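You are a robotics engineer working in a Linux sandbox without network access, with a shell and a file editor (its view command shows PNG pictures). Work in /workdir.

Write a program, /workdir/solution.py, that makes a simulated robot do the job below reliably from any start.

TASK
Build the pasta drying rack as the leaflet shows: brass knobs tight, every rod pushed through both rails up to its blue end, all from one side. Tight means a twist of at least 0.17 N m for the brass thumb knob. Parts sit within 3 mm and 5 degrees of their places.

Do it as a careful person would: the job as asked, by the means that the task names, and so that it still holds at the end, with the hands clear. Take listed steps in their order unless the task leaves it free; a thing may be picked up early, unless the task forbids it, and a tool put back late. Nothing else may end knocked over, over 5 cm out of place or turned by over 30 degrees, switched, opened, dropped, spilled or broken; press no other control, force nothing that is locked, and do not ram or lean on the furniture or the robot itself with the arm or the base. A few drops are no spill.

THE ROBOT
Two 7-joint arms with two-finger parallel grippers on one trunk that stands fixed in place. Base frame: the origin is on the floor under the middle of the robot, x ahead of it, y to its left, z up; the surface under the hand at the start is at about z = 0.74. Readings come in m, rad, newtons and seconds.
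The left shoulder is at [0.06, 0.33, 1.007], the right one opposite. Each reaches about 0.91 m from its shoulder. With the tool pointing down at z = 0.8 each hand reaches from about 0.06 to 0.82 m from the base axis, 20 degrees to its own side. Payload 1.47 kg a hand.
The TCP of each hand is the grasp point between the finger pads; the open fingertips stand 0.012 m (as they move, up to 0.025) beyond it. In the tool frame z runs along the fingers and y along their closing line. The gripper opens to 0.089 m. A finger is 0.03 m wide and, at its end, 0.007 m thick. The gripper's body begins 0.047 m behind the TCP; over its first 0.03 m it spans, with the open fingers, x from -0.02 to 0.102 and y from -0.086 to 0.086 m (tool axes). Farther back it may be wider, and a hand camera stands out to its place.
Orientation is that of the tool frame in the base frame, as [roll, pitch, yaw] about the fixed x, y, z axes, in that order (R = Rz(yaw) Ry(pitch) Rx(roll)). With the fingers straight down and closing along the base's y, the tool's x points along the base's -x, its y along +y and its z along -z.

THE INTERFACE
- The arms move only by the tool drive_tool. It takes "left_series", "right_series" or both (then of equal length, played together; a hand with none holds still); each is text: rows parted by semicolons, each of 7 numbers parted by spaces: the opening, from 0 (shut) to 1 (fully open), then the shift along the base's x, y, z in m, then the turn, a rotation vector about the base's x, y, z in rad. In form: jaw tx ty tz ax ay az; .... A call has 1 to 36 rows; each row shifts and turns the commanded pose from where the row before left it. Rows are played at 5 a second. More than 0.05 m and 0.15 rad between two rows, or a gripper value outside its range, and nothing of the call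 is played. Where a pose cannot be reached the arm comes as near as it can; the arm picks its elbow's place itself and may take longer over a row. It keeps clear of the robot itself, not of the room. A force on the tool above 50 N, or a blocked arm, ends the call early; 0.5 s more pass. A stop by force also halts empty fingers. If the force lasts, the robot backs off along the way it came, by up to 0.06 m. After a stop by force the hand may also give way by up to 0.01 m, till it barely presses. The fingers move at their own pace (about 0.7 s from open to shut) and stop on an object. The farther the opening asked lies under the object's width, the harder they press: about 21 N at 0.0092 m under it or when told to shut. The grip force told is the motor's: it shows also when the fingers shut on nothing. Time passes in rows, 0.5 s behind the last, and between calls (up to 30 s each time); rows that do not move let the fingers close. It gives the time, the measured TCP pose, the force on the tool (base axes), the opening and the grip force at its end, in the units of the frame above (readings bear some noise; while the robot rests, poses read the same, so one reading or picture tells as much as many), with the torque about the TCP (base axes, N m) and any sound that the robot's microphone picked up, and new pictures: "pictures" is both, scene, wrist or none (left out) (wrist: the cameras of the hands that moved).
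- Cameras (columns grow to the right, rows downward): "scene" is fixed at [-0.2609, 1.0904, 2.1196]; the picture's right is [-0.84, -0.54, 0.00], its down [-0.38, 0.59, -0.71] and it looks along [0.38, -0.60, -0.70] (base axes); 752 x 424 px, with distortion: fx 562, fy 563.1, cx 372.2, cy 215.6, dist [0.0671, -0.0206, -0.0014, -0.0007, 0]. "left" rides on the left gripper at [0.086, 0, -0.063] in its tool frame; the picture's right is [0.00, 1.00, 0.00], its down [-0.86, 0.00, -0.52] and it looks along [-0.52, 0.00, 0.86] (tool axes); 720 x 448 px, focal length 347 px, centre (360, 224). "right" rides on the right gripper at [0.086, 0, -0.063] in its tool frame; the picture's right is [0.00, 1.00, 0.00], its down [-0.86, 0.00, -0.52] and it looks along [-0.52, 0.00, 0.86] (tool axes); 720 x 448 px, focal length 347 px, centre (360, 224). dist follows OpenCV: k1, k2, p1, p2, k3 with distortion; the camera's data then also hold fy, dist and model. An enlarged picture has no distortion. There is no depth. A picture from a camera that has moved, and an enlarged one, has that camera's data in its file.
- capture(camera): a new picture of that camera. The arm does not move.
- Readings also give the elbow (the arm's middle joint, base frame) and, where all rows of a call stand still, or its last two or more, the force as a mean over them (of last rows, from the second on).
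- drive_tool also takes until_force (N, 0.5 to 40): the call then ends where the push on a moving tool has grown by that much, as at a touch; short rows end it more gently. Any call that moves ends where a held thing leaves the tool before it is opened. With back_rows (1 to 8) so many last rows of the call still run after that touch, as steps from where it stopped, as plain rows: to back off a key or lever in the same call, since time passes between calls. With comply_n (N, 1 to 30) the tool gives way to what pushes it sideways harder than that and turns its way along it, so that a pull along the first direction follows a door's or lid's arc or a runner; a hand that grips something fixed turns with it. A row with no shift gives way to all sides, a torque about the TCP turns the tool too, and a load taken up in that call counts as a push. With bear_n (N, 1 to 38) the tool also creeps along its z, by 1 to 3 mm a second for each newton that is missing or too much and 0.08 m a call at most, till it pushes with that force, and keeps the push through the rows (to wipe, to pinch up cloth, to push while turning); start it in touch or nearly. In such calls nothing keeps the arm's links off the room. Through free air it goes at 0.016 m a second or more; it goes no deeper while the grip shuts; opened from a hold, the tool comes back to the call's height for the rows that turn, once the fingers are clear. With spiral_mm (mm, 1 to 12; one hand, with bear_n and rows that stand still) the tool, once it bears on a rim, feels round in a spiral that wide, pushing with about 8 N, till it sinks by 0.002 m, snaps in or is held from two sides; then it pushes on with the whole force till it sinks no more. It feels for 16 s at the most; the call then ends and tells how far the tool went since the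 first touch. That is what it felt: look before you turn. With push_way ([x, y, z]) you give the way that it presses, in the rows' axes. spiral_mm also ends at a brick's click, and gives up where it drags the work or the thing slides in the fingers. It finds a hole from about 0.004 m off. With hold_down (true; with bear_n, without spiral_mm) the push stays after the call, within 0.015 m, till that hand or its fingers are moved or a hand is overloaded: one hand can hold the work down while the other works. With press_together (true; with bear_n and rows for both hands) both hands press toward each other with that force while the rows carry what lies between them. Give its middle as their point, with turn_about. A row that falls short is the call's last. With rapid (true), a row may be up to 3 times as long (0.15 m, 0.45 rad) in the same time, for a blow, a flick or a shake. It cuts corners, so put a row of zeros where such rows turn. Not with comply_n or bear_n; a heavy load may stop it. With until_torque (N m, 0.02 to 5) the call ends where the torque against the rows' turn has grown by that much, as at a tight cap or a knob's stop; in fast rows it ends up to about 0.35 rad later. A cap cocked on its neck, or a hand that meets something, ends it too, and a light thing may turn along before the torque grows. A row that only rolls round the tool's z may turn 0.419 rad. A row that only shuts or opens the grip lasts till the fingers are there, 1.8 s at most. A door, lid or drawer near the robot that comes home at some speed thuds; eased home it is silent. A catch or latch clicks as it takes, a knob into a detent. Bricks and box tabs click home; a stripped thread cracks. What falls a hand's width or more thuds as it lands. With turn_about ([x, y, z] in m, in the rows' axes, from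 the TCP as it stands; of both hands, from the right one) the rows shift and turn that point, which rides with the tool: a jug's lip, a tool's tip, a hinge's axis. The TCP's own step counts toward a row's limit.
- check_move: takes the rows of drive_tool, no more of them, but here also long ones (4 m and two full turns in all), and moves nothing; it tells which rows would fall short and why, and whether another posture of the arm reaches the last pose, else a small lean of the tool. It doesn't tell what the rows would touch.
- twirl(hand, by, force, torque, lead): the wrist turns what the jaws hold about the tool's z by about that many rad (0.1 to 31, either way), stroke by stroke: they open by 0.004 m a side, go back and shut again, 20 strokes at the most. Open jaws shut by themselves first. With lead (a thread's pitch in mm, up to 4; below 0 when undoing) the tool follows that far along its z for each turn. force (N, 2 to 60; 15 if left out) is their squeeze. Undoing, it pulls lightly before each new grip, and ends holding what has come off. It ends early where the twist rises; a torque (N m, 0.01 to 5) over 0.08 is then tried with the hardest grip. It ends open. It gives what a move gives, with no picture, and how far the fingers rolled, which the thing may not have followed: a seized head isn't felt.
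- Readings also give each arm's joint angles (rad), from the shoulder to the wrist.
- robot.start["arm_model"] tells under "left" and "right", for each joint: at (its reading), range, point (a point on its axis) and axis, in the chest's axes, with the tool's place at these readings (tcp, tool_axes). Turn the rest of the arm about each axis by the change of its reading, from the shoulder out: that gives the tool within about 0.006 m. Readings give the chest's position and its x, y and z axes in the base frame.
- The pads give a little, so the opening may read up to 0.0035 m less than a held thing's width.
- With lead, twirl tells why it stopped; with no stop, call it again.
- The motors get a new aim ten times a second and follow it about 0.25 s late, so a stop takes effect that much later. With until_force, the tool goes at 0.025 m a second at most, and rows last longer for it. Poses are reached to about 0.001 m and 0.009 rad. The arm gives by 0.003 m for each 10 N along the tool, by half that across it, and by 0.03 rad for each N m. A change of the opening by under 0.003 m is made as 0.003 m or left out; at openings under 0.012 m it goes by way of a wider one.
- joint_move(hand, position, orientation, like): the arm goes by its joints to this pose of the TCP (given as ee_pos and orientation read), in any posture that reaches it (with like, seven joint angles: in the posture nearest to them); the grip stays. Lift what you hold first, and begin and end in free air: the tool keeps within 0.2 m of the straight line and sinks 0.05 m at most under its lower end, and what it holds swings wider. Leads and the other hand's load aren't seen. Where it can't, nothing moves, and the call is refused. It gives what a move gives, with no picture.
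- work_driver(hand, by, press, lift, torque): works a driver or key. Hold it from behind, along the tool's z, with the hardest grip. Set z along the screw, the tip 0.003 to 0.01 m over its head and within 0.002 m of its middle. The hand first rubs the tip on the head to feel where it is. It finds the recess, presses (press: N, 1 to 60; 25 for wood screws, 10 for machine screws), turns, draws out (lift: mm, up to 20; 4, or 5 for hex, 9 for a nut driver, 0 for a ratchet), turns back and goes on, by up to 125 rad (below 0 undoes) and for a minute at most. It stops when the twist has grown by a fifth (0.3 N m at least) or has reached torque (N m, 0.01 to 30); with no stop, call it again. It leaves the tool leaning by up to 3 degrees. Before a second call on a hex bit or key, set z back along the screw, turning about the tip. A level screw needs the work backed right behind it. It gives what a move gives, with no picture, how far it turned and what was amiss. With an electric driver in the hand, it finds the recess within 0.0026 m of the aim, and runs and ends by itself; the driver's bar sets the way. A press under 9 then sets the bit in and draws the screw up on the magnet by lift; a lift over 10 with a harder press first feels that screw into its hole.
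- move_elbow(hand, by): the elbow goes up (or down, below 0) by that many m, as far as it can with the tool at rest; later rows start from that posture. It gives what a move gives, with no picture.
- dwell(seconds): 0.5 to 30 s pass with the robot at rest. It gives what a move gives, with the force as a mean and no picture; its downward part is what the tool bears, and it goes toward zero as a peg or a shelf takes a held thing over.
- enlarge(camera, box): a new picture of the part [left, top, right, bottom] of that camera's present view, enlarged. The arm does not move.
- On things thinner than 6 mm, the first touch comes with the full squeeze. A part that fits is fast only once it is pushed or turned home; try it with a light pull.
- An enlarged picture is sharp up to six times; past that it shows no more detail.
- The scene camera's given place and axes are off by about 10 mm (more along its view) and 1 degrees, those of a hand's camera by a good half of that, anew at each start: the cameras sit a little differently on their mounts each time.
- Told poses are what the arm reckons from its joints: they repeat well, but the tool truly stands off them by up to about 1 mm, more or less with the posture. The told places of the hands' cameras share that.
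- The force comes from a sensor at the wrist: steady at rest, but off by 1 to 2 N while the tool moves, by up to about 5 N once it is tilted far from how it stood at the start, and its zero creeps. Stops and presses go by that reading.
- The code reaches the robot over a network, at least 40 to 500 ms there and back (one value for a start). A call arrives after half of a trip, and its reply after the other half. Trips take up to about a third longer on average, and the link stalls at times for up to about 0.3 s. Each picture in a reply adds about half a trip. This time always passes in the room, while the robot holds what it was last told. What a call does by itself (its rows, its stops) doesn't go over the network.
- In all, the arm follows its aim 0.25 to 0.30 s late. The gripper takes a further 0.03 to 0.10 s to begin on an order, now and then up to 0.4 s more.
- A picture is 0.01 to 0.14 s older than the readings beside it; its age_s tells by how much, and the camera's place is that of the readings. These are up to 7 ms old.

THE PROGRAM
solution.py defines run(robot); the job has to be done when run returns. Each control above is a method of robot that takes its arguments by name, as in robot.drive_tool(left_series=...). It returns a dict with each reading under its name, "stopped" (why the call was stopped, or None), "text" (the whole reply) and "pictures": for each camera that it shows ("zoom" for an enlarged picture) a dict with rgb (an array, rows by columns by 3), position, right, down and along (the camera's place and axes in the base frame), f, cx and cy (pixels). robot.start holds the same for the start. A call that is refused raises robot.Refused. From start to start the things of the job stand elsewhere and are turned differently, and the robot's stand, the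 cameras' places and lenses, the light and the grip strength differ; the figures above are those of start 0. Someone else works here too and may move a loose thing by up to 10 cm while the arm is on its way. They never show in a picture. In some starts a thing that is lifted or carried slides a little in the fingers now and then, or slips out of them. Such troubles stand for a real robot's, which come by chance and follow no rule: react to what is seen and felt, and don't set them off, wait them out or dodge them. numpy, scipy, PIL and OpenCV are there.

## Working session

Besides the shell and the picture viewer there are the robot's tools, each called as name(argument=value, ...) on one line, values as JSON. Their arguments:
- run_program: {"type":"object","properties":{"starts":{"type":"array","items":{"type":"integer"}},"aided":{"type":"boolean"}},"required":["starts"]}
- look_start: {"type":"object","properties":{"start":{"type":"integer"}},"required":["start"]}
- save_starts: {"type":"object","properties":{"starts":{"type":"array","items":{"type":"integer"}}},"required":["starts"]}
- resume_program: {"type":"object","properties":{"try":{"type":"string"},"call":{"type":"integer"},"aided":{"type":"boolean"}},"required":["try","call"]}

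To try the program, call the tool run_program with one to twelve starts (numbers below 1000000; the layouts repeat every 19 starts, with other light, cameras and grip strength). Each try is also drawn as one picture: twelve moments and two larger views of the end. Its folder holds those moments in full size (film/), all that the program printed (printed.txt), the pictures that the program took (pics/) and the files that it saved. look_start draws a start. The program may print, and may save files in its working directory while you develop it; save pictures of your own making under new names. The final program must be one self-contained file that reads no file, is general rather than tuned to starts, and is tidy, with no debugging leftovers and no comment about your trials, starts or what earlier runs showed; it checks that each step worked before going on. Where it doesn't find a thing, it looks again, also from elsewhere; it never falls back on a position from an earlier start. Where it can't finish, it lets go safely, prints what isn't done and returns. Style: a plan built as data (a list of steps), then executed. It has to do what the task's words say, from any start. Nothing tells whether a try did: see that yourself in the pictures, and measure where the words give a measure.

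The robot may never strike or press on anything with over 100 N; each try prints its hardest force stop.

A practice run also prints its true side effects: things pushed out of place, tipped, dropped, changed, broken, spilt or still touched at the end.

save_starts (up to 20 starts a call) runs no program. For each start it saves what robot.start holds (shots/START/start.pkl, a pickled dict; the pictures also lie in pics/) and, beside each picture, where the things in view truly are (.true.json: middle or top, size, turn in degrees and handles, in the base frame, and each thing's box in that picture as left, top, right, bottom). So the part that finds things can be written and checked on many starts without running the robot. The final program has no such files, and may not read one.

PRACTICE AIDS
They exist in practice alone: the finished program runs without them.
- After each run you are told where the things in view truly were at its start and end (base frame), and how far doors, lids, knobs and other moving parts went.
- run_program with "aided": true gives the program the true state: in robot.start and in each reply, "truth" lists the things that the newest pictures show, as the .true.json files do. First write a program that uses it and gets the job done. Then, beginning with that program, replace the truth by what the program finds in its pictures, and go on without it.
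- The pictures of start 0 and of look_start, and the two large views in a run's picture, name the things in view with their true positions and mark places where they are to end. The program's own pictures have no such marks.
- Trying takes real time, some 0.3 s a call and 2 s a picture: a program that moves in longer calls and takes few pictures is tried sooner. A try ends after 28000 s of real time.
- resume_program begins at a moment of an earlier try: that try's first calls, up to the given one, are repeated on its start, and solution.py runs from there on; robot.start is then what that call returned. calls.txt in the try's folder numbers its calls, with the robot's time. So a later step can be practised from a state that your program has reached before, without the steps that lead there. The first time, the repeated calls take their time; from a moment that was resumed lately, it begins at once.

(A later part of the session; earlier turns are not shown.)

```bash
cd /workdir; cp versions/final_c.py solution.py; wc solution.py; ls runs/029_start322 | head -50; tail -60 runs/029_start322/out.txt | cut -c1-220; cat dev/t62.py
```

```text
 1592  9759 79233 solution.py
calls.txt
film
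film.png
fits.pkl
log.pkl
out.txt
pics
printed.txt
solution.py
state01.pkl
state02.pkl
state03.pkl
state04.pkl
state05.pkl
state06.pkl
state07.pkl
state08.pkl
state09.pkl
state10.pkl
state11.pkl
state12.pkl
state13.pkl
state14.pkl
state15.pkl
state16.pkl
state17.pkl
state18.pkl
state19.pkl
state20.pkl
state21.pkl
   examine rail 6 [0.484 0.161 0.753] c 295 0.85 [0.481 0.166 0.749] axes [0.   1.   0.01] true [0.5 2.1 0.3] tilt 90
   surveyed t 669.5 missing [0, 0, 0, 0] strays [('rail', array([0.481, 0.166, 0.749]))]
   DUMP 13 survey
   DUMP 14 noplan
   DUMP 15 noplan
PRINT Trouble in mount: no rail lies within reach
   TRUTH [('base', [0.486, -0.044, 0.754], -82.0, 0), (' leg', [0.624, -0.111, 0.84], -172.0, 0), (' leg', [0.601, 0.058, 0.84], -82.0, 0), (' leg', [0.37, -0.145, 0.84], -172.0, 0), (' leg', [0.348, 0.023, 0.84], -172.0
   c300 find_rack base 0.81 [ 0.1  0.1  0.6 -0.  -0.2 -0. ] true [-0.5 -1.  -0.6] tilt 0
   c300 track_rack base 0.97 [-0.  -0.   0.5  0.  -0.   0. ] true [-0.4 -0.9 -1.2] tilt 0
   c300 find_rack base 0.80 [ 1.4 -0.   0.6 -0.  -0.2  0.2] true [-0.5 -1.  -0.6] tilt 0
   c300 track_rack base 0.97 [-0.1 -0.   0.5  0.  -0.   0. ] true [-0.4 -0.9 -1.1] tilt 0
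   find rod 7 of 7 4s [[0.561, -0.333, 0.759], [0.436, -0.332, 0.759], [0.521, -0.333, 0.759], [0.394, -0.332, 0.758], [0.477, -0.332, 0.759], [0.605, -0.333, 0.758], [0.647, -0.333, 0.759]]
   find leg 0 of 0 0s []
   find rail 2 of 2 1s [[0.486, 0.132, 0.753], [0.48, 0.15, 0.753]]
   find knob 4 of 4 1s [[0.558, 0.452, 0.749], [0.669, 0.136, 0.749], [0.486, 0.264, 0.749], [0.807, 0.213, 0.749]]
   c315 track_rack base 0.98 [ 0.   0.   1.1 -0.  -0.2  0. ] true [-0.4 -0.9 -1.1] tilt 0
   c315 measure rail 0.27 LOW [ 0.4 -0.1 -2.  -0.2 -0.  -0.2] true -
   c315 measure rail 0.27 LOW [ 0.4 -0.1 -2.  -0.2 -0.  -0.2] true -
   c319 track_rack base 0.99 [ 0.3  0.1  1.1  0.   0.  -0. ] true [-0.7 -1.  -1.1] tilt 0
   c319 measure rail 0.41 LOW [ -0.1   2.2 -14.8  -0.2  -0.3   0.6] true -
   c319 measure rail 0.41 LOW [ -0.1   2.2 -14.8  -0.2  -0.3   0.6] true -
   c321 track_rack base 0.98 [-0.1  0.1  0.9 -0.  -0.1  0. ] true [-0.6 -1.  -0.9] tilt 0
   c321 measure rail 0.35 LOW [ 0.  -0.6 -1.  -0.1 -0.1 -0.1] true -
   c321 measure rail 0.35 LOW [ 0.  -0.6 -1.  -0.1 -0.1 -0.1] true -
   find rail 1 of 1 1s [[0.484, 0.158, 0.753]]
   examine rail 6 [0.484 0.158 0.753] c 331 0.86 [0.481 0.166 0.748] axes [0. 1. 0.] true [0.5 2.  0.6] tilt 90
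   surveyed t 756.3 missing [0, 0, 0, 0] strays [('rail', array([0.481, 0.166, 0.748]))]
   DUMP 16 survey
   DUMP 17 noplan
   DUMP 18 noplan
PRINT Trouble in mount: no rail lies within reach
   TRUTH [('base', [0.486, -0.044, 0.754], -82.0, 0), (' leg', [0.624, -0.111, 0.84], -172.0, 0), (' leg', [0.601, 0.058, 0.84], -82.0, 0), (' leg', [0.37, -0.145, 0.84], -172.0, 0), (' leg', [0.348, 0.023, 0.84], -172.0
   c336 find_rack base 0.81 [-0.1 -0.1  0.6 -0.  -0.1 -0. ] true [-0.5 -0.9 -0.6] tilt 0
   c336 track_rack base 0.98 [ 0.1 -0.1  0.5  0.   0.  -0. ] true [-0.6 -0.9 -1.1] tilt 0
   c336 find_rack base 0.81 [-1.5 -0.1  0.6 -0.  -0.1  0.2] true [-0.6 -0.9 -0.6] tilt 0
   c336 track_rack base 0.98 [ 0.  -0.1  0.5  0.   0.  -0. ] true [-0.6 -0.9 -1.1] tilt 0
   find rod 7 of 7 3s [[0.561, -0.332, 0.759], [0.436, -0.332, 0.758], [0.647, -0.332, 0.759], [0.394, -0.333, 0.759], [0.605, -0.332, 0.758], [0.521, -0.332, 0.759], [0.477, -0.332, 0.759]]
   find leg 0 of 0 0s []
   find rail 2 of 2 1s [[0.486, 0.133, 0.753], [0.485, 0.162, 0.753]]
   find knob 4 of 4 1s [[0.485, 0.264, 0.749], [0.558, 0.452, 0.749], [0.669, 0.136, 0.749], [0.807, 0.212, 0.749]]
   c351 track_rack base 0.98 [ 0.   0.   1.1 -0.  -0.1  0. ] true [-0.6 -0.9 -1.1] tilt 0
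   c351 measure rail 0.25 LOW [ 0.7  0.2 -5.2  0.3 -0.1 -0.1] true -
   c351 measure rail 0.25 LOW [ 0.7  0.2 -5.2  0.3 -0.1 -0.1] true -
   c355 track_rack base 0.99 [-0.1  0.   1.   0.   0.  -0. ] true [-0.5 -0.9 -1. ] tilt 0
   c355 measure rail 0.40 LOW [  0.2   2.5 -14.9  -0.2  -0.4   0.6] true -
   c355 measure rail 0.40 LOW [  0.2   2.5 -14.9  -0.2  -0.4   0.6] true -
   c357 track_rack base 0.98 [-0.1 -0.2  1.   0.  -0.1  0. ] true [-0.5 -0.7 -1. ] tilt 0
   c357 measure rail 0.32 LOW [-0.  -0.6 -0.4 -0.1 -0.  -0.2] true -
   c357 measure rail 0.32 LOW [-0.  -0.6 -0.4 -0.1 -0.  -0.2] true -
   find rail 0 of 1 1s []
   examine rail 4 [0.482 0.167 0.749] c 367 0.85 [0.48  0.166 0.748] axes [0. 1. 0.] true [0.8 2.2 0.7] tilt 90
   surveyed t 842.5 missing [0, 0, 0, 0] strays [('rail', array([0.48 , 0.166, 0.748]))]
   DUMP 19 survey
   DUMP 20 noplan
   DUMP 21 noplan
PRINT Trouble in mount: no rail lies within reach
   TRUTH [('base', [0.486, -0.044, 0.754], -82.0, 0), (' leg', [0.624, -0.111, 0.84], -172.0, 0), (' leg', [0.601, 0.058, 0.84], -82.0, 0), (' leg', [0.37, -0.145, 0.84], -172.0, 0), (' leg', [0.348, 0.023, 0.84], -172.0
=== finish  t 850.4 call 369
PRINT Not done: rail -1, rail 1, knob (1, -1), tighten knob (1, -1), knob (1, 1), tighten knob (1, 1), knob (-1, -1), tighten knob (-1, -1), knob (-1, 1), tighten knob (-1, 1), rod 3, rod 2, rod 1, rod 0, rod -1, rod -2,
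END t 853.6 calls 370
import os;os.environ['SRC']='a_geometry b_arm b_shapes c_parts d_eyes e_build'
import sys;sys.path.insert(0,'dev')
from data import *
import time
def builder(R,k):
    d=pickle.load(open(f'{R.d}/state{k:02d}.pkl','rb'))
    class Rb: start=replay.load(R.log[0]['reply'])
    b=Builder(Rb);T=lambda L:[Thing(PARTS[n],p,s) for n,p,s in L]
    b.base,b.middle,b.loose,b.fixtures,b.bare=d['base'],d['middle'],T(d['loose']),T(d['fixtures']),np.float32(d['bare'])
    b.mounted={(PARTS[n],s):v for (n,s),v in d['mounted'].items()};return b,d
if __name__=='__main__':
  for name,ks in(('027_start311',(2,4,8)),('027_start318',(3,5,9))):
    R=Run(name)
    for k in ks:
        b,d=builder(R,k);job=(PARTS[d['job'][0]],d['job'][1]);s=[t for t in b.loose if t.stray][0];z=s.middle()
        s.pose=grounded(s,b.rack()[0]).pose;t=time.time()
        try: h=b.plan_hold([s],job);r=(h.arm.side,job[0].grasps.index(h.grasp),h.put.twist is None)
        except Mishap as e: r=e
        print(name,k,z,s.middle(),r,round(time.time()-t))
```

```bash
cd /workdir; cat src/e_build.py
```

```text
# ---------------------------------------------------------------- the job

HOLES = range(3, -4, -1)
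TRACKED = 0.64          # the share of its edges by which the base counts as standing where it stood
STROKE = 240            # of the wrist, while a knob runs down its thread
TIGHT = 0.26            # N m, with a margin over the 0.17 asked for

# Viewpoints as roll, tilt and distance of the camera; and as arm, place from the base's middle and roll.
CALIBRATION_VIEWS = [(0, 35, 0.38), (-110, 10, 0.34), (-40, -5, 0.30), (40, 25, 0.28), (110, 10, 0.34)]
SURVEY_VIEWS = [("right", 0.02, -0.30, 0), ("right", 0, -0.30, -80), ("left", 0, 0.02, 50), ("left", -0.10, 0.20, 30),
                ("left", 0.16, 0.24, 0), ("left", 0.12, 0.46, -30), ("left", -0.10, 0.46, -30)]
MARGIN = 0.01           # by how much the fingers stand wider than a part
LIFT = shift(z=0.045)


@dataclass
class Put:
    """Where a part is let go: in its seat, or at a stopover on the table, to be gripped another way."""
    cost: float                 # of the whole way from there to its seat
    pose: np.ndarray
    twist: np.ndarray = None    # how it is turned in its seat; None at a stopover


@dataclass
class Hold:
    """How a thing is to be handled."""
    arm: Arm
    grasp: Grasp
    thing: Thing
    put: Put

    def tool(self, back=0.0):
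        return self.thing.pose @ self.grasp.pose @ shift(z=-back)


def handicap(arm, grasp, part):
    """Rods are left to the right arm and all else to the left one, with the plainest grasp that will do."""
    return grasp.cost + 6 * ((arm.side == "right") != (part is ROD))


def by_stopovers(stopovers, known):
    """Adds to the known puts, by arm and grasp, those at stopovers from where one of the known ones can go on."""
    added = {}
    for grips in stopovers:
        after = min((cost + known[key].cost for key, (cost, _) in grips.items() if key in known), default=np.inf)
        for key, (cost, pose) in grips.items():
            if cost + after < (added[key].cost if key in added else np.inf):
                added[key] = Put(cost + after, pose)
    return added | known


class Builder:
    """Carries out the steps of the plan and keeps what is known of the table. A job is a part and its slot."""

    def __init__(self, robot):
        self.robot = robot
        self.arms = {side: Arm(robot, side) for side in ("right", "left")}
        self.base = None        # the pose of the base's top
        self.middle = None      # of the place of work
        self.mounted = {}       # how far short of its seat each part in the rack is, by part and slot
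        self.loose, self.fixtures = [], []
        self.bare = None        # a map of how far around each cell the table is bare
        self.source = None      # where the thing in the hand goes back to after a mishap
        self.job = None         # the part and the slot that are being worked on
        self.tried = []         # tool poses that the present step has used
        self.surveys = 0

    def seat(self, job, short=0.0):
        """Where a part is let go (a knob on top of its thread), or that far before it."""
        return self.base @ seat(*job) @ shift(*-(short + THREAD_LENGTH * (job[0] is KNOB)) * np.array(job[0].way))

    def rack(self, without=None):
        return [Thing(BASE, self.base)] + [Thing(job[0], self.seat(job, short))
                                           for job, short in self.mounted.items() if job != without]

    def obstacles(self, without=None):
        rack = [] if self.base is None else self.rack(without)
        return rack + self.fixtures + [thing for thing in self.loose if thing is not without]

    def missing(self, part):
        return part.count - sum(thing.part is part for thing in self.obstacles())

    # Getting about.

    def travel(self, arm, goal):
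        """Goes to the goal by the lowest route that keeps clear of everything; from under the rack, backward first."""
        things, routes = self.obstacles() + [TABLE], []

        def room(poses):
            points, radii = arm.body(poses, arm.opening)
            fold = np.linalg.norm(points[:, -1] - arm.shoulder, axis=1) - 0.1
            return np.minimum(clearance(points, radii, things), fold)

        def climb(end, back, height):
            stairs = [end, arm.within_reach(end @ shift(z=-back))] if back else [end]
            return stairs + [arm.within_reach(raised(stairs[-1], height))] * int(stairs[-1][2, 3] < height)

        for back, height in product((0, 0.08, 0.16), np.arange(min(arm.aim[2, 3], goal[2, 3], 1.15), 1.2, 0.02)):
            up, down = climb(arm.aim, back, height), climb(goal, back, height)
            across = up[-1:] + arm.between(up[-1], down[-1], 0.012)
            rooms = [room(poses) for poses in (across, *(way[:1] + arm.along(way, 0.012) for way in (up, down)))]
            wanted = [[rooms[0][i] + 0.25 * distance(pose, across[i]) - 0.002 for pose in across] for i in (0, -1)]
            lacks = [np.clip(np.min(wanted, axis=0), 0.004, 0.035 if arm.load else 0.025) - rooms[0],
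                     *(min(way[0] - 0.003, 0.001) - way for way in rooms[1:])]
            routes.append((np.concatenate(lacks).max(), up[1:] + down[::-1]))
            if routes[-1][0] <= 0:
                break
        arm.go(*min(routes, key=lambda route: route[0])[1])

    def park(self, arm):
        if distance(arm.aim, arm.rest) > 0.01:
            self.travel(arm, arm.rest)
        if arm.winding() > 0.55:
            arm.take_posture(arm.rest)

    def use(self, arm):
        """Gets the other arm out of the way, and unwinds this one if need be."""
        for other in self.arms.values():
            if other is not arm or arm.winding() > 1.3 and not arm.load:
                self.park(other)
        return arm

    def look_at(self, arm, target, roll, tilt, reach):
        """Takes a view of the target from that far, or from as much farther as gives the hand room."""
        for more in np.arange(0, 0.15, 0.015):
            pose = arm.viewpoint(target, reach + more, arm.facing(target, roll, tilt))
            if clearance(*arm.body([pose], arm.opening), self.obstacles() + [TABLE]) > 0.025:
                break
        self.travel(self.use(arm), pose)
        return arm.look()

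    def get_ready(self):
        for arm in self.arms.values():
            arm.go(raised(arm.aim, 1.10))
            arm.take_posture(arm.rest)

    # Finding things.

    @staticmethod
    def base_spots(views):
        best = spots(BASE.rests[0][0], views, [], TABLE_TOP, 1)
        return [raised(pose, BASE_TOP) for score, pose in best if score > 0.4]

    def find_base(self):
        """Takes the base's pose roughly from its colour."""
        found = self.base_spots([arm.first_view for arm in self.arms.values()])
        for arm, ahead in product(self.arms.values(), (0.45, 0.65, 0.3)):
            found = found or self.base_spots([self.look_at(arm, (ahead, 0.05 * arm.sign, TABLE_TOP), 0, 30, 0.45)])
        if not found:
            raise Mishap("the base is not to be seen")
        self.base, self.middle = found[0], origin(raised(found[0], TABLE_TOP))

    def calibrate(self, side):
        arm = self.arms[side]
        views = [self.look_at(arm, origin(self.base), roll * arm.sign, tilt, reach)
                 for roll, tilt, reach in CALIBRATION_VIEWS]
        base = Thing(BASE, (self.base_spots(views) or [self.base])[0])
        if calibrate(arm, base, views) < 0.7:
            arm.correction = np.eye(4)
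            raise Mishap(f"the {side} camera's views of the base don't agree")
        self.base = raised(base.pose, BASE_TOP)

    def track_rack(self, views, least=TRACKED):
        """Corrects the rack's pose by views of its base; gives the share of the base's edges that they show."""
        base, *others = self.rack()
        motion, share = fit([base], views, others + views[0].arm.carried() + self.loose, (3, 3, 1, 0.2, 0.2, 1))
        if share > least:
            pose = motion @ self.base
            self.base = shift(*origin(pose)[:2], BASE_TOP) @ turn(z=heading(pose))
        return share

    def find_rack(self, arm):
        """Looks at the rack from above, and searches for it in case it has been moved."""
        views, last_seen = [], self.base
        for roll in (0, 60, -60):
            views.append(self.look_at(arm, origin(last_seen), roll, 25, 0.42))
            found = []
            for self.base in [last_seen] + self.base_spots(views):
                self.base = fit(self.rack(), views, arm.carried(), (15, 15, 0.1, 0.1, 0.1, 4))[0] @ self.base
                found.append((self.track_rack(views, FOUND), self.base))
            share, self.base = max(found, key=lambda pair: pair[0])
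            if share > FOUND + 0.11 * (3 - len(views)):
                return views
            self.base = last_seen
        raise Mishap("the rack is not to be seen")

    def survey(self):
        """Finds all loose parts anew; each round of views is taken from other sides than the last."""
        views, known = [], [thing.middle() for thing in self.loose if not thing.stray]

        def untouched(thing):
            return self.source is None or any(np.linalg.norm(thing.middle() - middle) < 0.008 for middle in known)

        for _ in range(2):
            twist = (0, 35, -35)[self.surveys % 3]
            self.surveys += 1
            views += self.find_rack(self.arms["right"])
            views += [self.look_at(self.arms[side], self.middle + (x, y, 0), roll + twist, 25, 0.42)
                      for side, x, y, roll in SURVEY_VIEWS]
            self.loose = []
            for part in LOOSE_PARTS:
                self.loose += filter(untouched, find(part, views, self.obstacles(), self.missing(part)))
            if self.job and self.job not in self.mounted and self.missing(self.job[0]):
                with suppress(Mishap):      # it may have dropped into its seat
                    self.measure(self.job, views[0])
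            for part in filter(self.missing, LOOSE_PARTS):
                self.find_strays(part, views)
            self.bare = bare_table(views, self.obstacles())
            if not any(map(self.missing, LOOSE_PARTS)):
                break

    def find_strays(self, part, views):
        """Takes a close look at the places where a missing part seems to lie."""
        base, *others = self.obstacles()
        things, doubtful = find(part, views, self.obstacles(), 1) + suspects(part, views, base, others), []

        def apart(thing):
            return not overlaps(thing, self.rack()[1:] + self.loose)

        while things and self.missing(part) and len(doubtful) < 4:
            near = [thing for thing in things if np.linalg.norm((thing.middle() - things[0].middle())[:2]) < 0.04]
            things = [thing for thing in things if thing not in near]
            share, thing = self.examine(near)
            if share > 0.7 and apart(thing):
                self.loose.append(thing)
            else:
                doubtful.append((share, thing))
        for share, thing in sorted(doubtful, key=lambda pair: -pair[0]):
            if share > 0.5 and self.missing(part) and apart(thing):
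                self.loose.append(thing)

    def examine(self, things):
        """Looks at a place from three sides; gives the likeliest of the things that may lie there, with its share."""
        target, views = things[0].middle(), []
        arm = self.arms["left" if target[1] > 0 else "right"]
        points = np.vstack([part_spheres(thing)[:, :3] for thing in things])
        for roll in (70, 0, -70):
            views.append(arm.zoom(self.look_at(arm, target, roll, 0, 0.32), points, margin=30))
        base, *others = self.obstacles()
        return identify(things, views, base, others)

    def note_holders(self):
        """The legs' stand and the rods' cradle stay on the table as obstacles."""
        for fixture, part in ((STAND, LEG), (CRADLE, ROD)):
            row = [thing for thing in self.loose if thing.part is part]
            self.fixtures += [holder(fixture, row)] if len(row) == part.count else []

    # Setting the base where both arms can work on it.

    def draw_in(self):
        """Draws the base nearer by its far edge, if the far knobs would be out of reach."""
        for _ in range(3):
            pull = self.pull_needed()
            if pull < 0.006:
                return
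            arm, hook = self.plan_hook()
            arm.opening = FULL_OPENING
            self.travel(self.use(arm), shift(z=0.04) @ hook)
            if self.track_rack([arm.look()]) < TRACKED:
                raise Mishap("the base is not where it was")
            if arm.feel([hook], 6):
                raise Mishap("there is no room behind the base")
            arm.go(shift(x=-pull - 0.011) @ hook, step=0.008)
            arm.go(shift(x=0.008) @ arm.aim, shift(x=0.008, z=0.05) @ arm.aim)
            self.base = shift(x=-pull) @ self.base
            self.find_rack(arm)

    def pull_needed(self):
        """How far the base has to come for an upright hand to reach each knob; less if parts lie in its way."""
        studs = [origin(raised(self.seat((KNOB, corner)), 0.97)) for corner in CORNERS]
        spheres, rooms = np.vstack([(0, 0, 0, 0), *map(part_spheres, self.loose)]), []
        for pull in np.arange(0, 0.2, 0.005):
            stretch = max(min(arm.stretch(tool_pose(stud - (pull, 0, 0), 0)) for arm in self.arms.values())
                          for stud in studs)
            rooms.append(clearance(spheres[:, :3], spheres[:, 3], [Thing(BASE, shift(x=-pull) @ self.base)]))
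            crowded = rooms[-1] < min(0.026, rooms[0] - 0.002)
            if stretch <= (FULL_STRETCH - 0.004 if crowded else GOOD_STRETCH):
                break
        return pull

    def plan_hook(self):
        """The arm and the pose in which its open fingers stand behind the base's far edge."""
        side, options = 0.015 - 0.15 * np.tan(np.radians(heading(self.base))), []
        for arm, tilt in product(self.arms.values(), range(0, 45, 5)):
            corner = (0.155 + 0.017 * np.tan(np.radians(tilt)), side, -0.017)
            pose = self.base @ tool_pose(corner, 180, tilt) @ shift(x=0.015, z=-0.012)
            options.append((arm.effort(pose) + arm.effort(shift(z=0.04) @ pose) + tilt / 10, arm, pose))
        return min(options, key=lambda option: option[0])[1:]

    # Taking a part.

    def grips(self, thing, others, lead=lambda pose: LIFT @ pose):
        """For each arm and grasp that can get at the thing: the cost, and the best of the thing's like poses."""
        found = {}
        for arm, grasp in product(self.arms.values(), thing.part.grasps):
            least, opening = np.inf, grasp.width + MARGIN
            for pose in thing.pose @ thing.part.turns:
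                tool = pose @ grasp.pose
                if arm.effort(tool) >= least:
                    continue
                ends = [tool, tool @ shift(z=-thing.part.standoff), lead(pose) @ grasp.pose]
< truncated lines 304-369 >
....tool()) > 0.003:
            raise Mishap(f"the fingers met something beside the {part.name}")
        arm.set_fingers(0)
        if abs(arm.reading("finger_gap") - hold.grasp.width) > 0.003:
            raise Mishap(f"the {part.name} is not between the fingers")
        planned = inverse(hold.grasp.pose)
        off = origin(inverse(arm.pose()) @ hold.thing.pose) - origin(planned)
        arm.load, self.source = Thing(part, shift(off[0], 0, off[2]) @ planned), hold.thing.pose

    def pick(self, hold):
        arm, thing = hold.arm, hold.thing
        thing.stray = True
        if thing.part is RAIL:      # its ends show only from the side
            roll = wrap(arm.roll(hold.tool()) % 180 - 90)
            self.inspect(thing, self.look_at(arm, thing.middle(), roll, 25, 0.24))
            self.inspect(thing, self.approach(hold), (0.5, *RESTING[1:]), 0.004)
        else:
            self.inspect(thing, self.approach(hold))
        self.grip(hold)
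        self.loose.remove(thing)
        arm.go(LIFT @ arm.aim, step=0.015)

    def fetch(self, job):
        """Takes a part so that it can be mounted; one that lies awkwardly is first laid down another way."""
        part = job[0]
        things = [thing for thing in self.loose if thing.part is part]
        if not things:
            raise Lack(f"no {part.name} is to be found")
        for _ in range(4):
            hold = self.plan_hold(things, job)
            self.pick(hold)
            if hold.put.twist is not None:
                return hold
            self.put_down(hold.arm, hold.put.pose)
            things = [Thing(part, shift(z=-0.004) @ hold.put.pose, stray=True)]
            if part is KNOB:        # it may topple
                spot = shift(*things[0].middle()[:2], TABLE_TOP)
                things = [self.examine(lying_ways(part, spot, part.rests[0][1]))[1]]
            self.loose += things
        raise Mishap(f"the {part.name} can't be gripped as it should")

    def put_down(self, arm, pose):
        tool = pose @ inverse(arm.load.pose)
        self.travel(arm, LIFT @ tool)
        arm.push(tool, np.array([0, 0, -1]), 0.04, -0.01)
        self.release(arm, 0.05)

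    def release(self, arm, back):
        arm.load = None
        arm.set_fingers(min(arm.reading("finger_gap") + MARGIN, FULL_OPENING))
        arm.back_off(back)

    # Putting it in its place.

    def sight_load(self, arm, job, target):
        """Measures how the part sits in the hand; gives a view, and an enlarged one of its tip and the target."""
        part, view = job[0], arm.look()
        held = Thing(part, view.tool @ arm.load.pose)
        ends = np.vstack([end + 0.012 * CUBE for end in (place(held.pose, part.tip), target)])
        views, across = [view, arm.zoom(view, ends)], view.tool[:3, 1]
        normal = unit(np.cross(held.pose[:3, 0], across))
        pivot = frame(np.column_stack([np.cross(across, normal), across, normal]), place(view.tool, (0, 0, 0.012)))
        level, down, pitch = part.slide
        motion, share = fit([held], views, self.rack(job), (level, 0.5, down, 0.3, pitch, 0.5), pivot)
        if share < FOUND:           # it won't go back into its holder
            aside = self.bare_spot(part, 0.3 * arm.sign) - Thing(part, self.source).middle()[:2]
            self.source = shift(*aside) @ self.source
            raise Mishap(f"the {part.name} sits badly in the fingers")
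        arm.load.pose, arm.aim = inverse(view.tool) @ motion @ held.pose, arm.pose()
        return views

    def sight_seat(self, job, view):
        """The seat's pose. On top of the legs, which have some play, the parts there tell it."""
        goal, rack = self.seat(job), self.rack(job)
        near = [thing for thing in rack
                if thing.part in (LEG, RAIL) and clearance(origin(goal)[None], 0, [thing]) < 0.025]
        if near:
            others = view.arm.carried() + [thing for thing in rack if thing not in near]
            motion, share = fit(near, [view], others, (*1.2 - 1.1 * np.abs(job[0].way), 0.1, 0.1, 0.2), goal)
            goal = motion @ goal if share > FOUND else goal
        return goal

    def line_up(self, hold, job):
        """Hovers before the seat and measures both the part in the hand and the seat; gives the part's goal."""
        arm, part, twist, found = hold.arm, job[0], hold.put.twist, False

        def hover():
            return self.seat(job) @ twist @ shift(*part.hover) @ inverse(arm.load.pose)

        for _ in range(4):
            self.travel(arm, hover())
            view, enlarged = self.sight_load(arm, job, place(self.seat(job, part.entry) @ twist, part.tip))
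            if self.track_rack([view]) < TRACKED and not found:
                found = self.find_rack(arm)
            elif distance(arm.aim, hover()) < 0.012:
                return self.sight_seat(job, enlarged) @ twist
        raise Mishap(f"the {part.name} can't be lined up")

    def push(self, arm, job, goal):
        """Pushes the held part in till it is home, or nearly so for a rod; tells whether it got there."""
        part = job[0]
        try:
            tool, way = goal @ inverse(arm.load.pose), goal[:3, :3] @ part.way
            if arm.push(tool, way, part.entry + 0.003, part.leave or -0.005) > part.slack and part in (LEG, KNOB):
                arm.feel_for_hole()
        finally:
            self.mounted[job] = shortfall(arm.carried()[0], goal)
        return -0.004 < self.mounted[job] < part.leave + part.slack

    def draw_out(self, arm, job):
        """Draws the held part out of the rack; tells whether it came."""
        start, way = arm.aim, arm.carried()[0].pose[:3, :3] @ job[0].way
        out = shift(*(self.mounted[job] - job[0].entry - 0.012) * way) @ start
        if all(arm.feel([out], TOUCH) for _ in range(3)):
            self.mounted[job] += distance(start, arm.aim)
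            return False
        del self.mounted[job]
        return True

    def insert(self, hold, job):
        arm, part = hold.arm, job[0]
        for detour in part.search:
            goal = self.line_up(hold, job) @ detour
            arm.go(*[goal @ shift(*-(part.entry + gap) * np.array(part.way)) @ inverse(arm.load.pose)
                     for gap in (0.012, 0.005)])
            if self.push(arm, job, goal) or not self.draw_out(arm, job):
                return
        raise Mishap(f"the {part.name} does not go in")

    def mount(self, part, slot):
        """Brings a part home; one that is in the rack already is pressed home, or else put in anew."""
        self.job = job = part, slot
        if job in self.mounted:
            hold = self.plan_hold([Thing(part, self.seat(job))], job)
            hold.thing.pose = self.seat(job, self.mounted[job]) @ hold.put.twist
            if self.settle(job, self.approach(hold)):
                return
            hold.thing.pose = self.seat(job, self.mounted[job]) @ hold.put.twist
            self.approach(hold)
            self.grip(hold)
            if not self.draw_out(hold.arm, job):
                raise Mishap(f"the {part.name} sticks")
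        else:
            hold = self.fetch(job)
        self.insert(hold, job)
        self.release(hold.arm, part.standoff)
        if not self.settle(job, hold.arm.look()):
            raise Mishap(f"the {part.name} does not go home")

    def settle(self, job, view):
        """Sees whether a part is home and presses it if it is not; tells whether it is home then."""
        part, arm = job[0], view.arm
        for again in (False, True):
            goal = self.measure(job, arm.look() if again else view)
            home = self.mounted[job] < part.slack and (again or not part.leave)
            if home or -0.011 < self.press(arm, job, goal) < part.slack:
                self.mounted[job] = 0.0
                return True
        return False

    def measure(self, job, view):
        """Measures how far short of its seat a part is, by other views if this one doesn't tell; gives the seat."""
        part, way, arm = job[0], np.array(job[0].way), view.arm
        self.mounted.setdefault(job, 0.0)
        for roll in (None, 50, -50):
            if roll is not None:
                view = self.look_at(arm, origin(self.seat(job, self.mounted[job])), roll, 15, 0.22)
            if self.track_rack([view]) < TRACKED and roll == 50:
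                self.find_rack(arm)
            goal = self.sight_seat(job, view)
            for short in (self.mounted[job], 0):
                thing = Thing(part, goal @ shift(*-short * way))
                if locate([thing], [view], self.rack(job), (*0.5 + 4 * np.abs(way), 0.4, 0.4, 0.4), thing.pose):
                    self.mounted[job] = shortfall(thing, goal)
                    return goal
        del self.mounted[job]
        raise Mishap(f"the {part.name} is not in its place")

    def press(self, arm, job, goal):
        """Presses a part along its way with the shut fingertips; gives how far short of the goal it stays."""
        part, short, way = job[0], self.mounted[job], goal[:3, :3] @ job[0].way
        attitude = (arm.aim if abs(arm.aim[2, 1]) < 0.7 else arm.facing(origin(goal), 0, 15))[:3, :3]
        corner = 0.015 * np.sign(np.round(way @ attitude[:, 0], 1))
        pose = frame(attitude, place(goal, part.tail)) @ shift(x=-corner, z=-FINGERTIP)
        arm.set_fingers(0)
        self.travel(arm, shift(*-(short + 0.012) * way) @ pose)
        self.mounted[job] = arm.push(pose, way, short + 0.008, -0.012)
        arm.back_off(0.03)
        return self.mounted[job]

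    # Screwing a knob down.

    def tighten(self, corner):
        """Runs a knob down by long strokes, twists it up to the torque and checks that it sits on the rail."""
        job, opening = (KNOB, corner), 0.035
        if job not in self.mounted:
            self.mount(*job)
        above = place(self.seat(job), (0, 0, 0.03))
        arm = min(self.arms.values(), key=lambda a: max(a.stretch(tool_pose(above, 0)), 0.625 * (a.side == "right")))
        arm.opening = opening
        self.travel(self.use(arm), arm.within_reach(shift(z=0.028) @ arm.facing(above, STROKE / 2)))
        goal = self.measure(job, arm.look())
        short = np.clip(self.mounted[job], -THREAD_LENGTH, 0)
        pose = arm.facing(place(goal, (0, 0, short + 0.013)), STROKE / 2)
        self.travel(arm, shift(z=0.02) @ pose)
        if arm.feel([pose], 6):
            raise Mishap("the fingers met the knob")
        for _ in range(int((THREAD_LENGTH + short) / THREAD_PITCH * 360 / STROKE)):
            stroke = [arm.aim @ turn(z=roll) for roll in np.linspace(0, STROKE, 12)]
            if arm.play(stroke, [0] * 12, until_torque=0.1):
                break
            sunk = shift(z=-THREAD_PITCH * STROKE / 360)
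            arm.play(stroke[-1:] + [sunk @ pose for pose in stroke[::-1]], [opening] * 13)
        tight = any(arm.twirl(12, TIGHT) for _ in range(3))
        arm.back_off(0.025)
        self.mounted[job] = -THREAD_LENGTH / 2
        down = short < -0.004 or -0.011 < self.press(arm, job, goal) < -0.002
        if not (tight and down):
            raise Mishap("the knob is not tight on the rail")

    # Ending, and starting over.

    def straighten(self):
        """Pressing the rods may tip the rail at their heads, as its legs have play; a pinch on a knob rights it."""
        arm, job = self.arms["right"], (KNOB, (-1, -1))
        straddle = seat(*job) @ turn(z=180) @ rim_pinch(-0.011, 0)
        for _ in range(3):
            arm.opening = 0.04
            self.travel(self.use(arm), self.base @ shift(0.05, -0.02, 0.08) @ straddle)     # sees past the rail
            views = [arm.look()]
            tracked = self.track_rack(views) > TRACKED
            upright = self.base @ seat(*job)
            motion, share = fit([Thing(KNOB, upright)], views, self.rack(job), (2, 2, 1, 0.1, 0.1, 0.2))
            if not tracked or share < FOUND:
                raise Mishap("the rack is not where it was")
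            if abs(origin(inverse(upright) @ motion @ upright)[1]) < 0.0015:
                return
            self.travel(arm, LIFT @ self.base @ straddle)
            if arm.feel([self.base @ straddle], 6):
                raise Mishap("the fingers met the knob")
            arm.set_fingers(0)
            self.release(arm, 0.04)
        raise Mishap("the rack leans")

    def finish(self):
        for arm in self.arms.values():
            self.park(arm)

    def let_go(self):
        """Sets down what a hand still holds where it was taken, unless it is in the rack; draws the hands back."""
        for arm in self.arms.values():
            if arm.load and arm.reading("finger_gap") > 0.003 and not overlaps(arm.carried()[0], self.rack()):
                with suppress(Mishap):
                    self.put_down(arm, self.source)
            arm.load = None
            if distance(arm.aim, arm.rest) > 0.01:
                with suppress(Mishap):
                    self.release(arm, 0.05 * (arm.aim[2, 3] < 1.0))

    def attempt(self, step, *details):
        """Carries out one step, with fresh looks after each mishap; tells whether it was done."""
        self.tried, mishaps = [], []
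        while len(mishaps) < 8 and mishaps.count(Lack) < 3:
            try:
                if mishaps and self.surveys:
                    self.survey()
                step(self, *details)
                return True
            except (Mishap, self.robot.Refused) as mishap:
                print(f"Trouble in {step.__name__}: {mishap}")
                mishaps.append(type(mishap))
                self.tried = [] if isinstance(mishap, Slip) else self.tried
                self.let_go()
        return False


PLAN = [
    ("raise the hands", Builder.get_ready),
    ("find the base", Builder.find_base),
    *[(f"calibrate the {side} camera", Builder.calibrate, side) for side in ("left", "right")],
    ("find the parts", Builder.survey),
    ("note their holders", Builder.note_holders),
    ("bring the base within reach", Builder.draw_in),
    *[(f"leg {corner}", Builder.mount, LEG, corner) for corner in CORNERS],
    *[(f"rail {side}", Builder.mount, RAIL, side) for side in (-1, 1)],
    *[step for corner in CORNERS for step in ((f"knob {corner}", Builder.mount, KNOB, corner),
                                              (f"tighten knob {corner}", Builder.tighten, corner))],
    *[(f"rod {hole}", Builder.mount, ROD, hole) for hole in HOLES],
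    # Rods creep back while later ones are pushed in, so each is measured and pressed home once more.
    *[(f"check rod {hole}", Builder.mount, ROD, hole) for hole in HOLES],
    ("straighten the rack", Builder.straighten),
    ("clear the hands", Builder.finish),
]


def run(robot):
    builder = Builder(robot)
    for index, (_, *step) in enumerate(PLAN):
        if not builder.attempt(*step):
            builder.attempt(Builder.finish)
            print("Not done:", ", ".join(name for name, *_ in PLAN[index:-1]))
            return
    print("The rack is built.")
```

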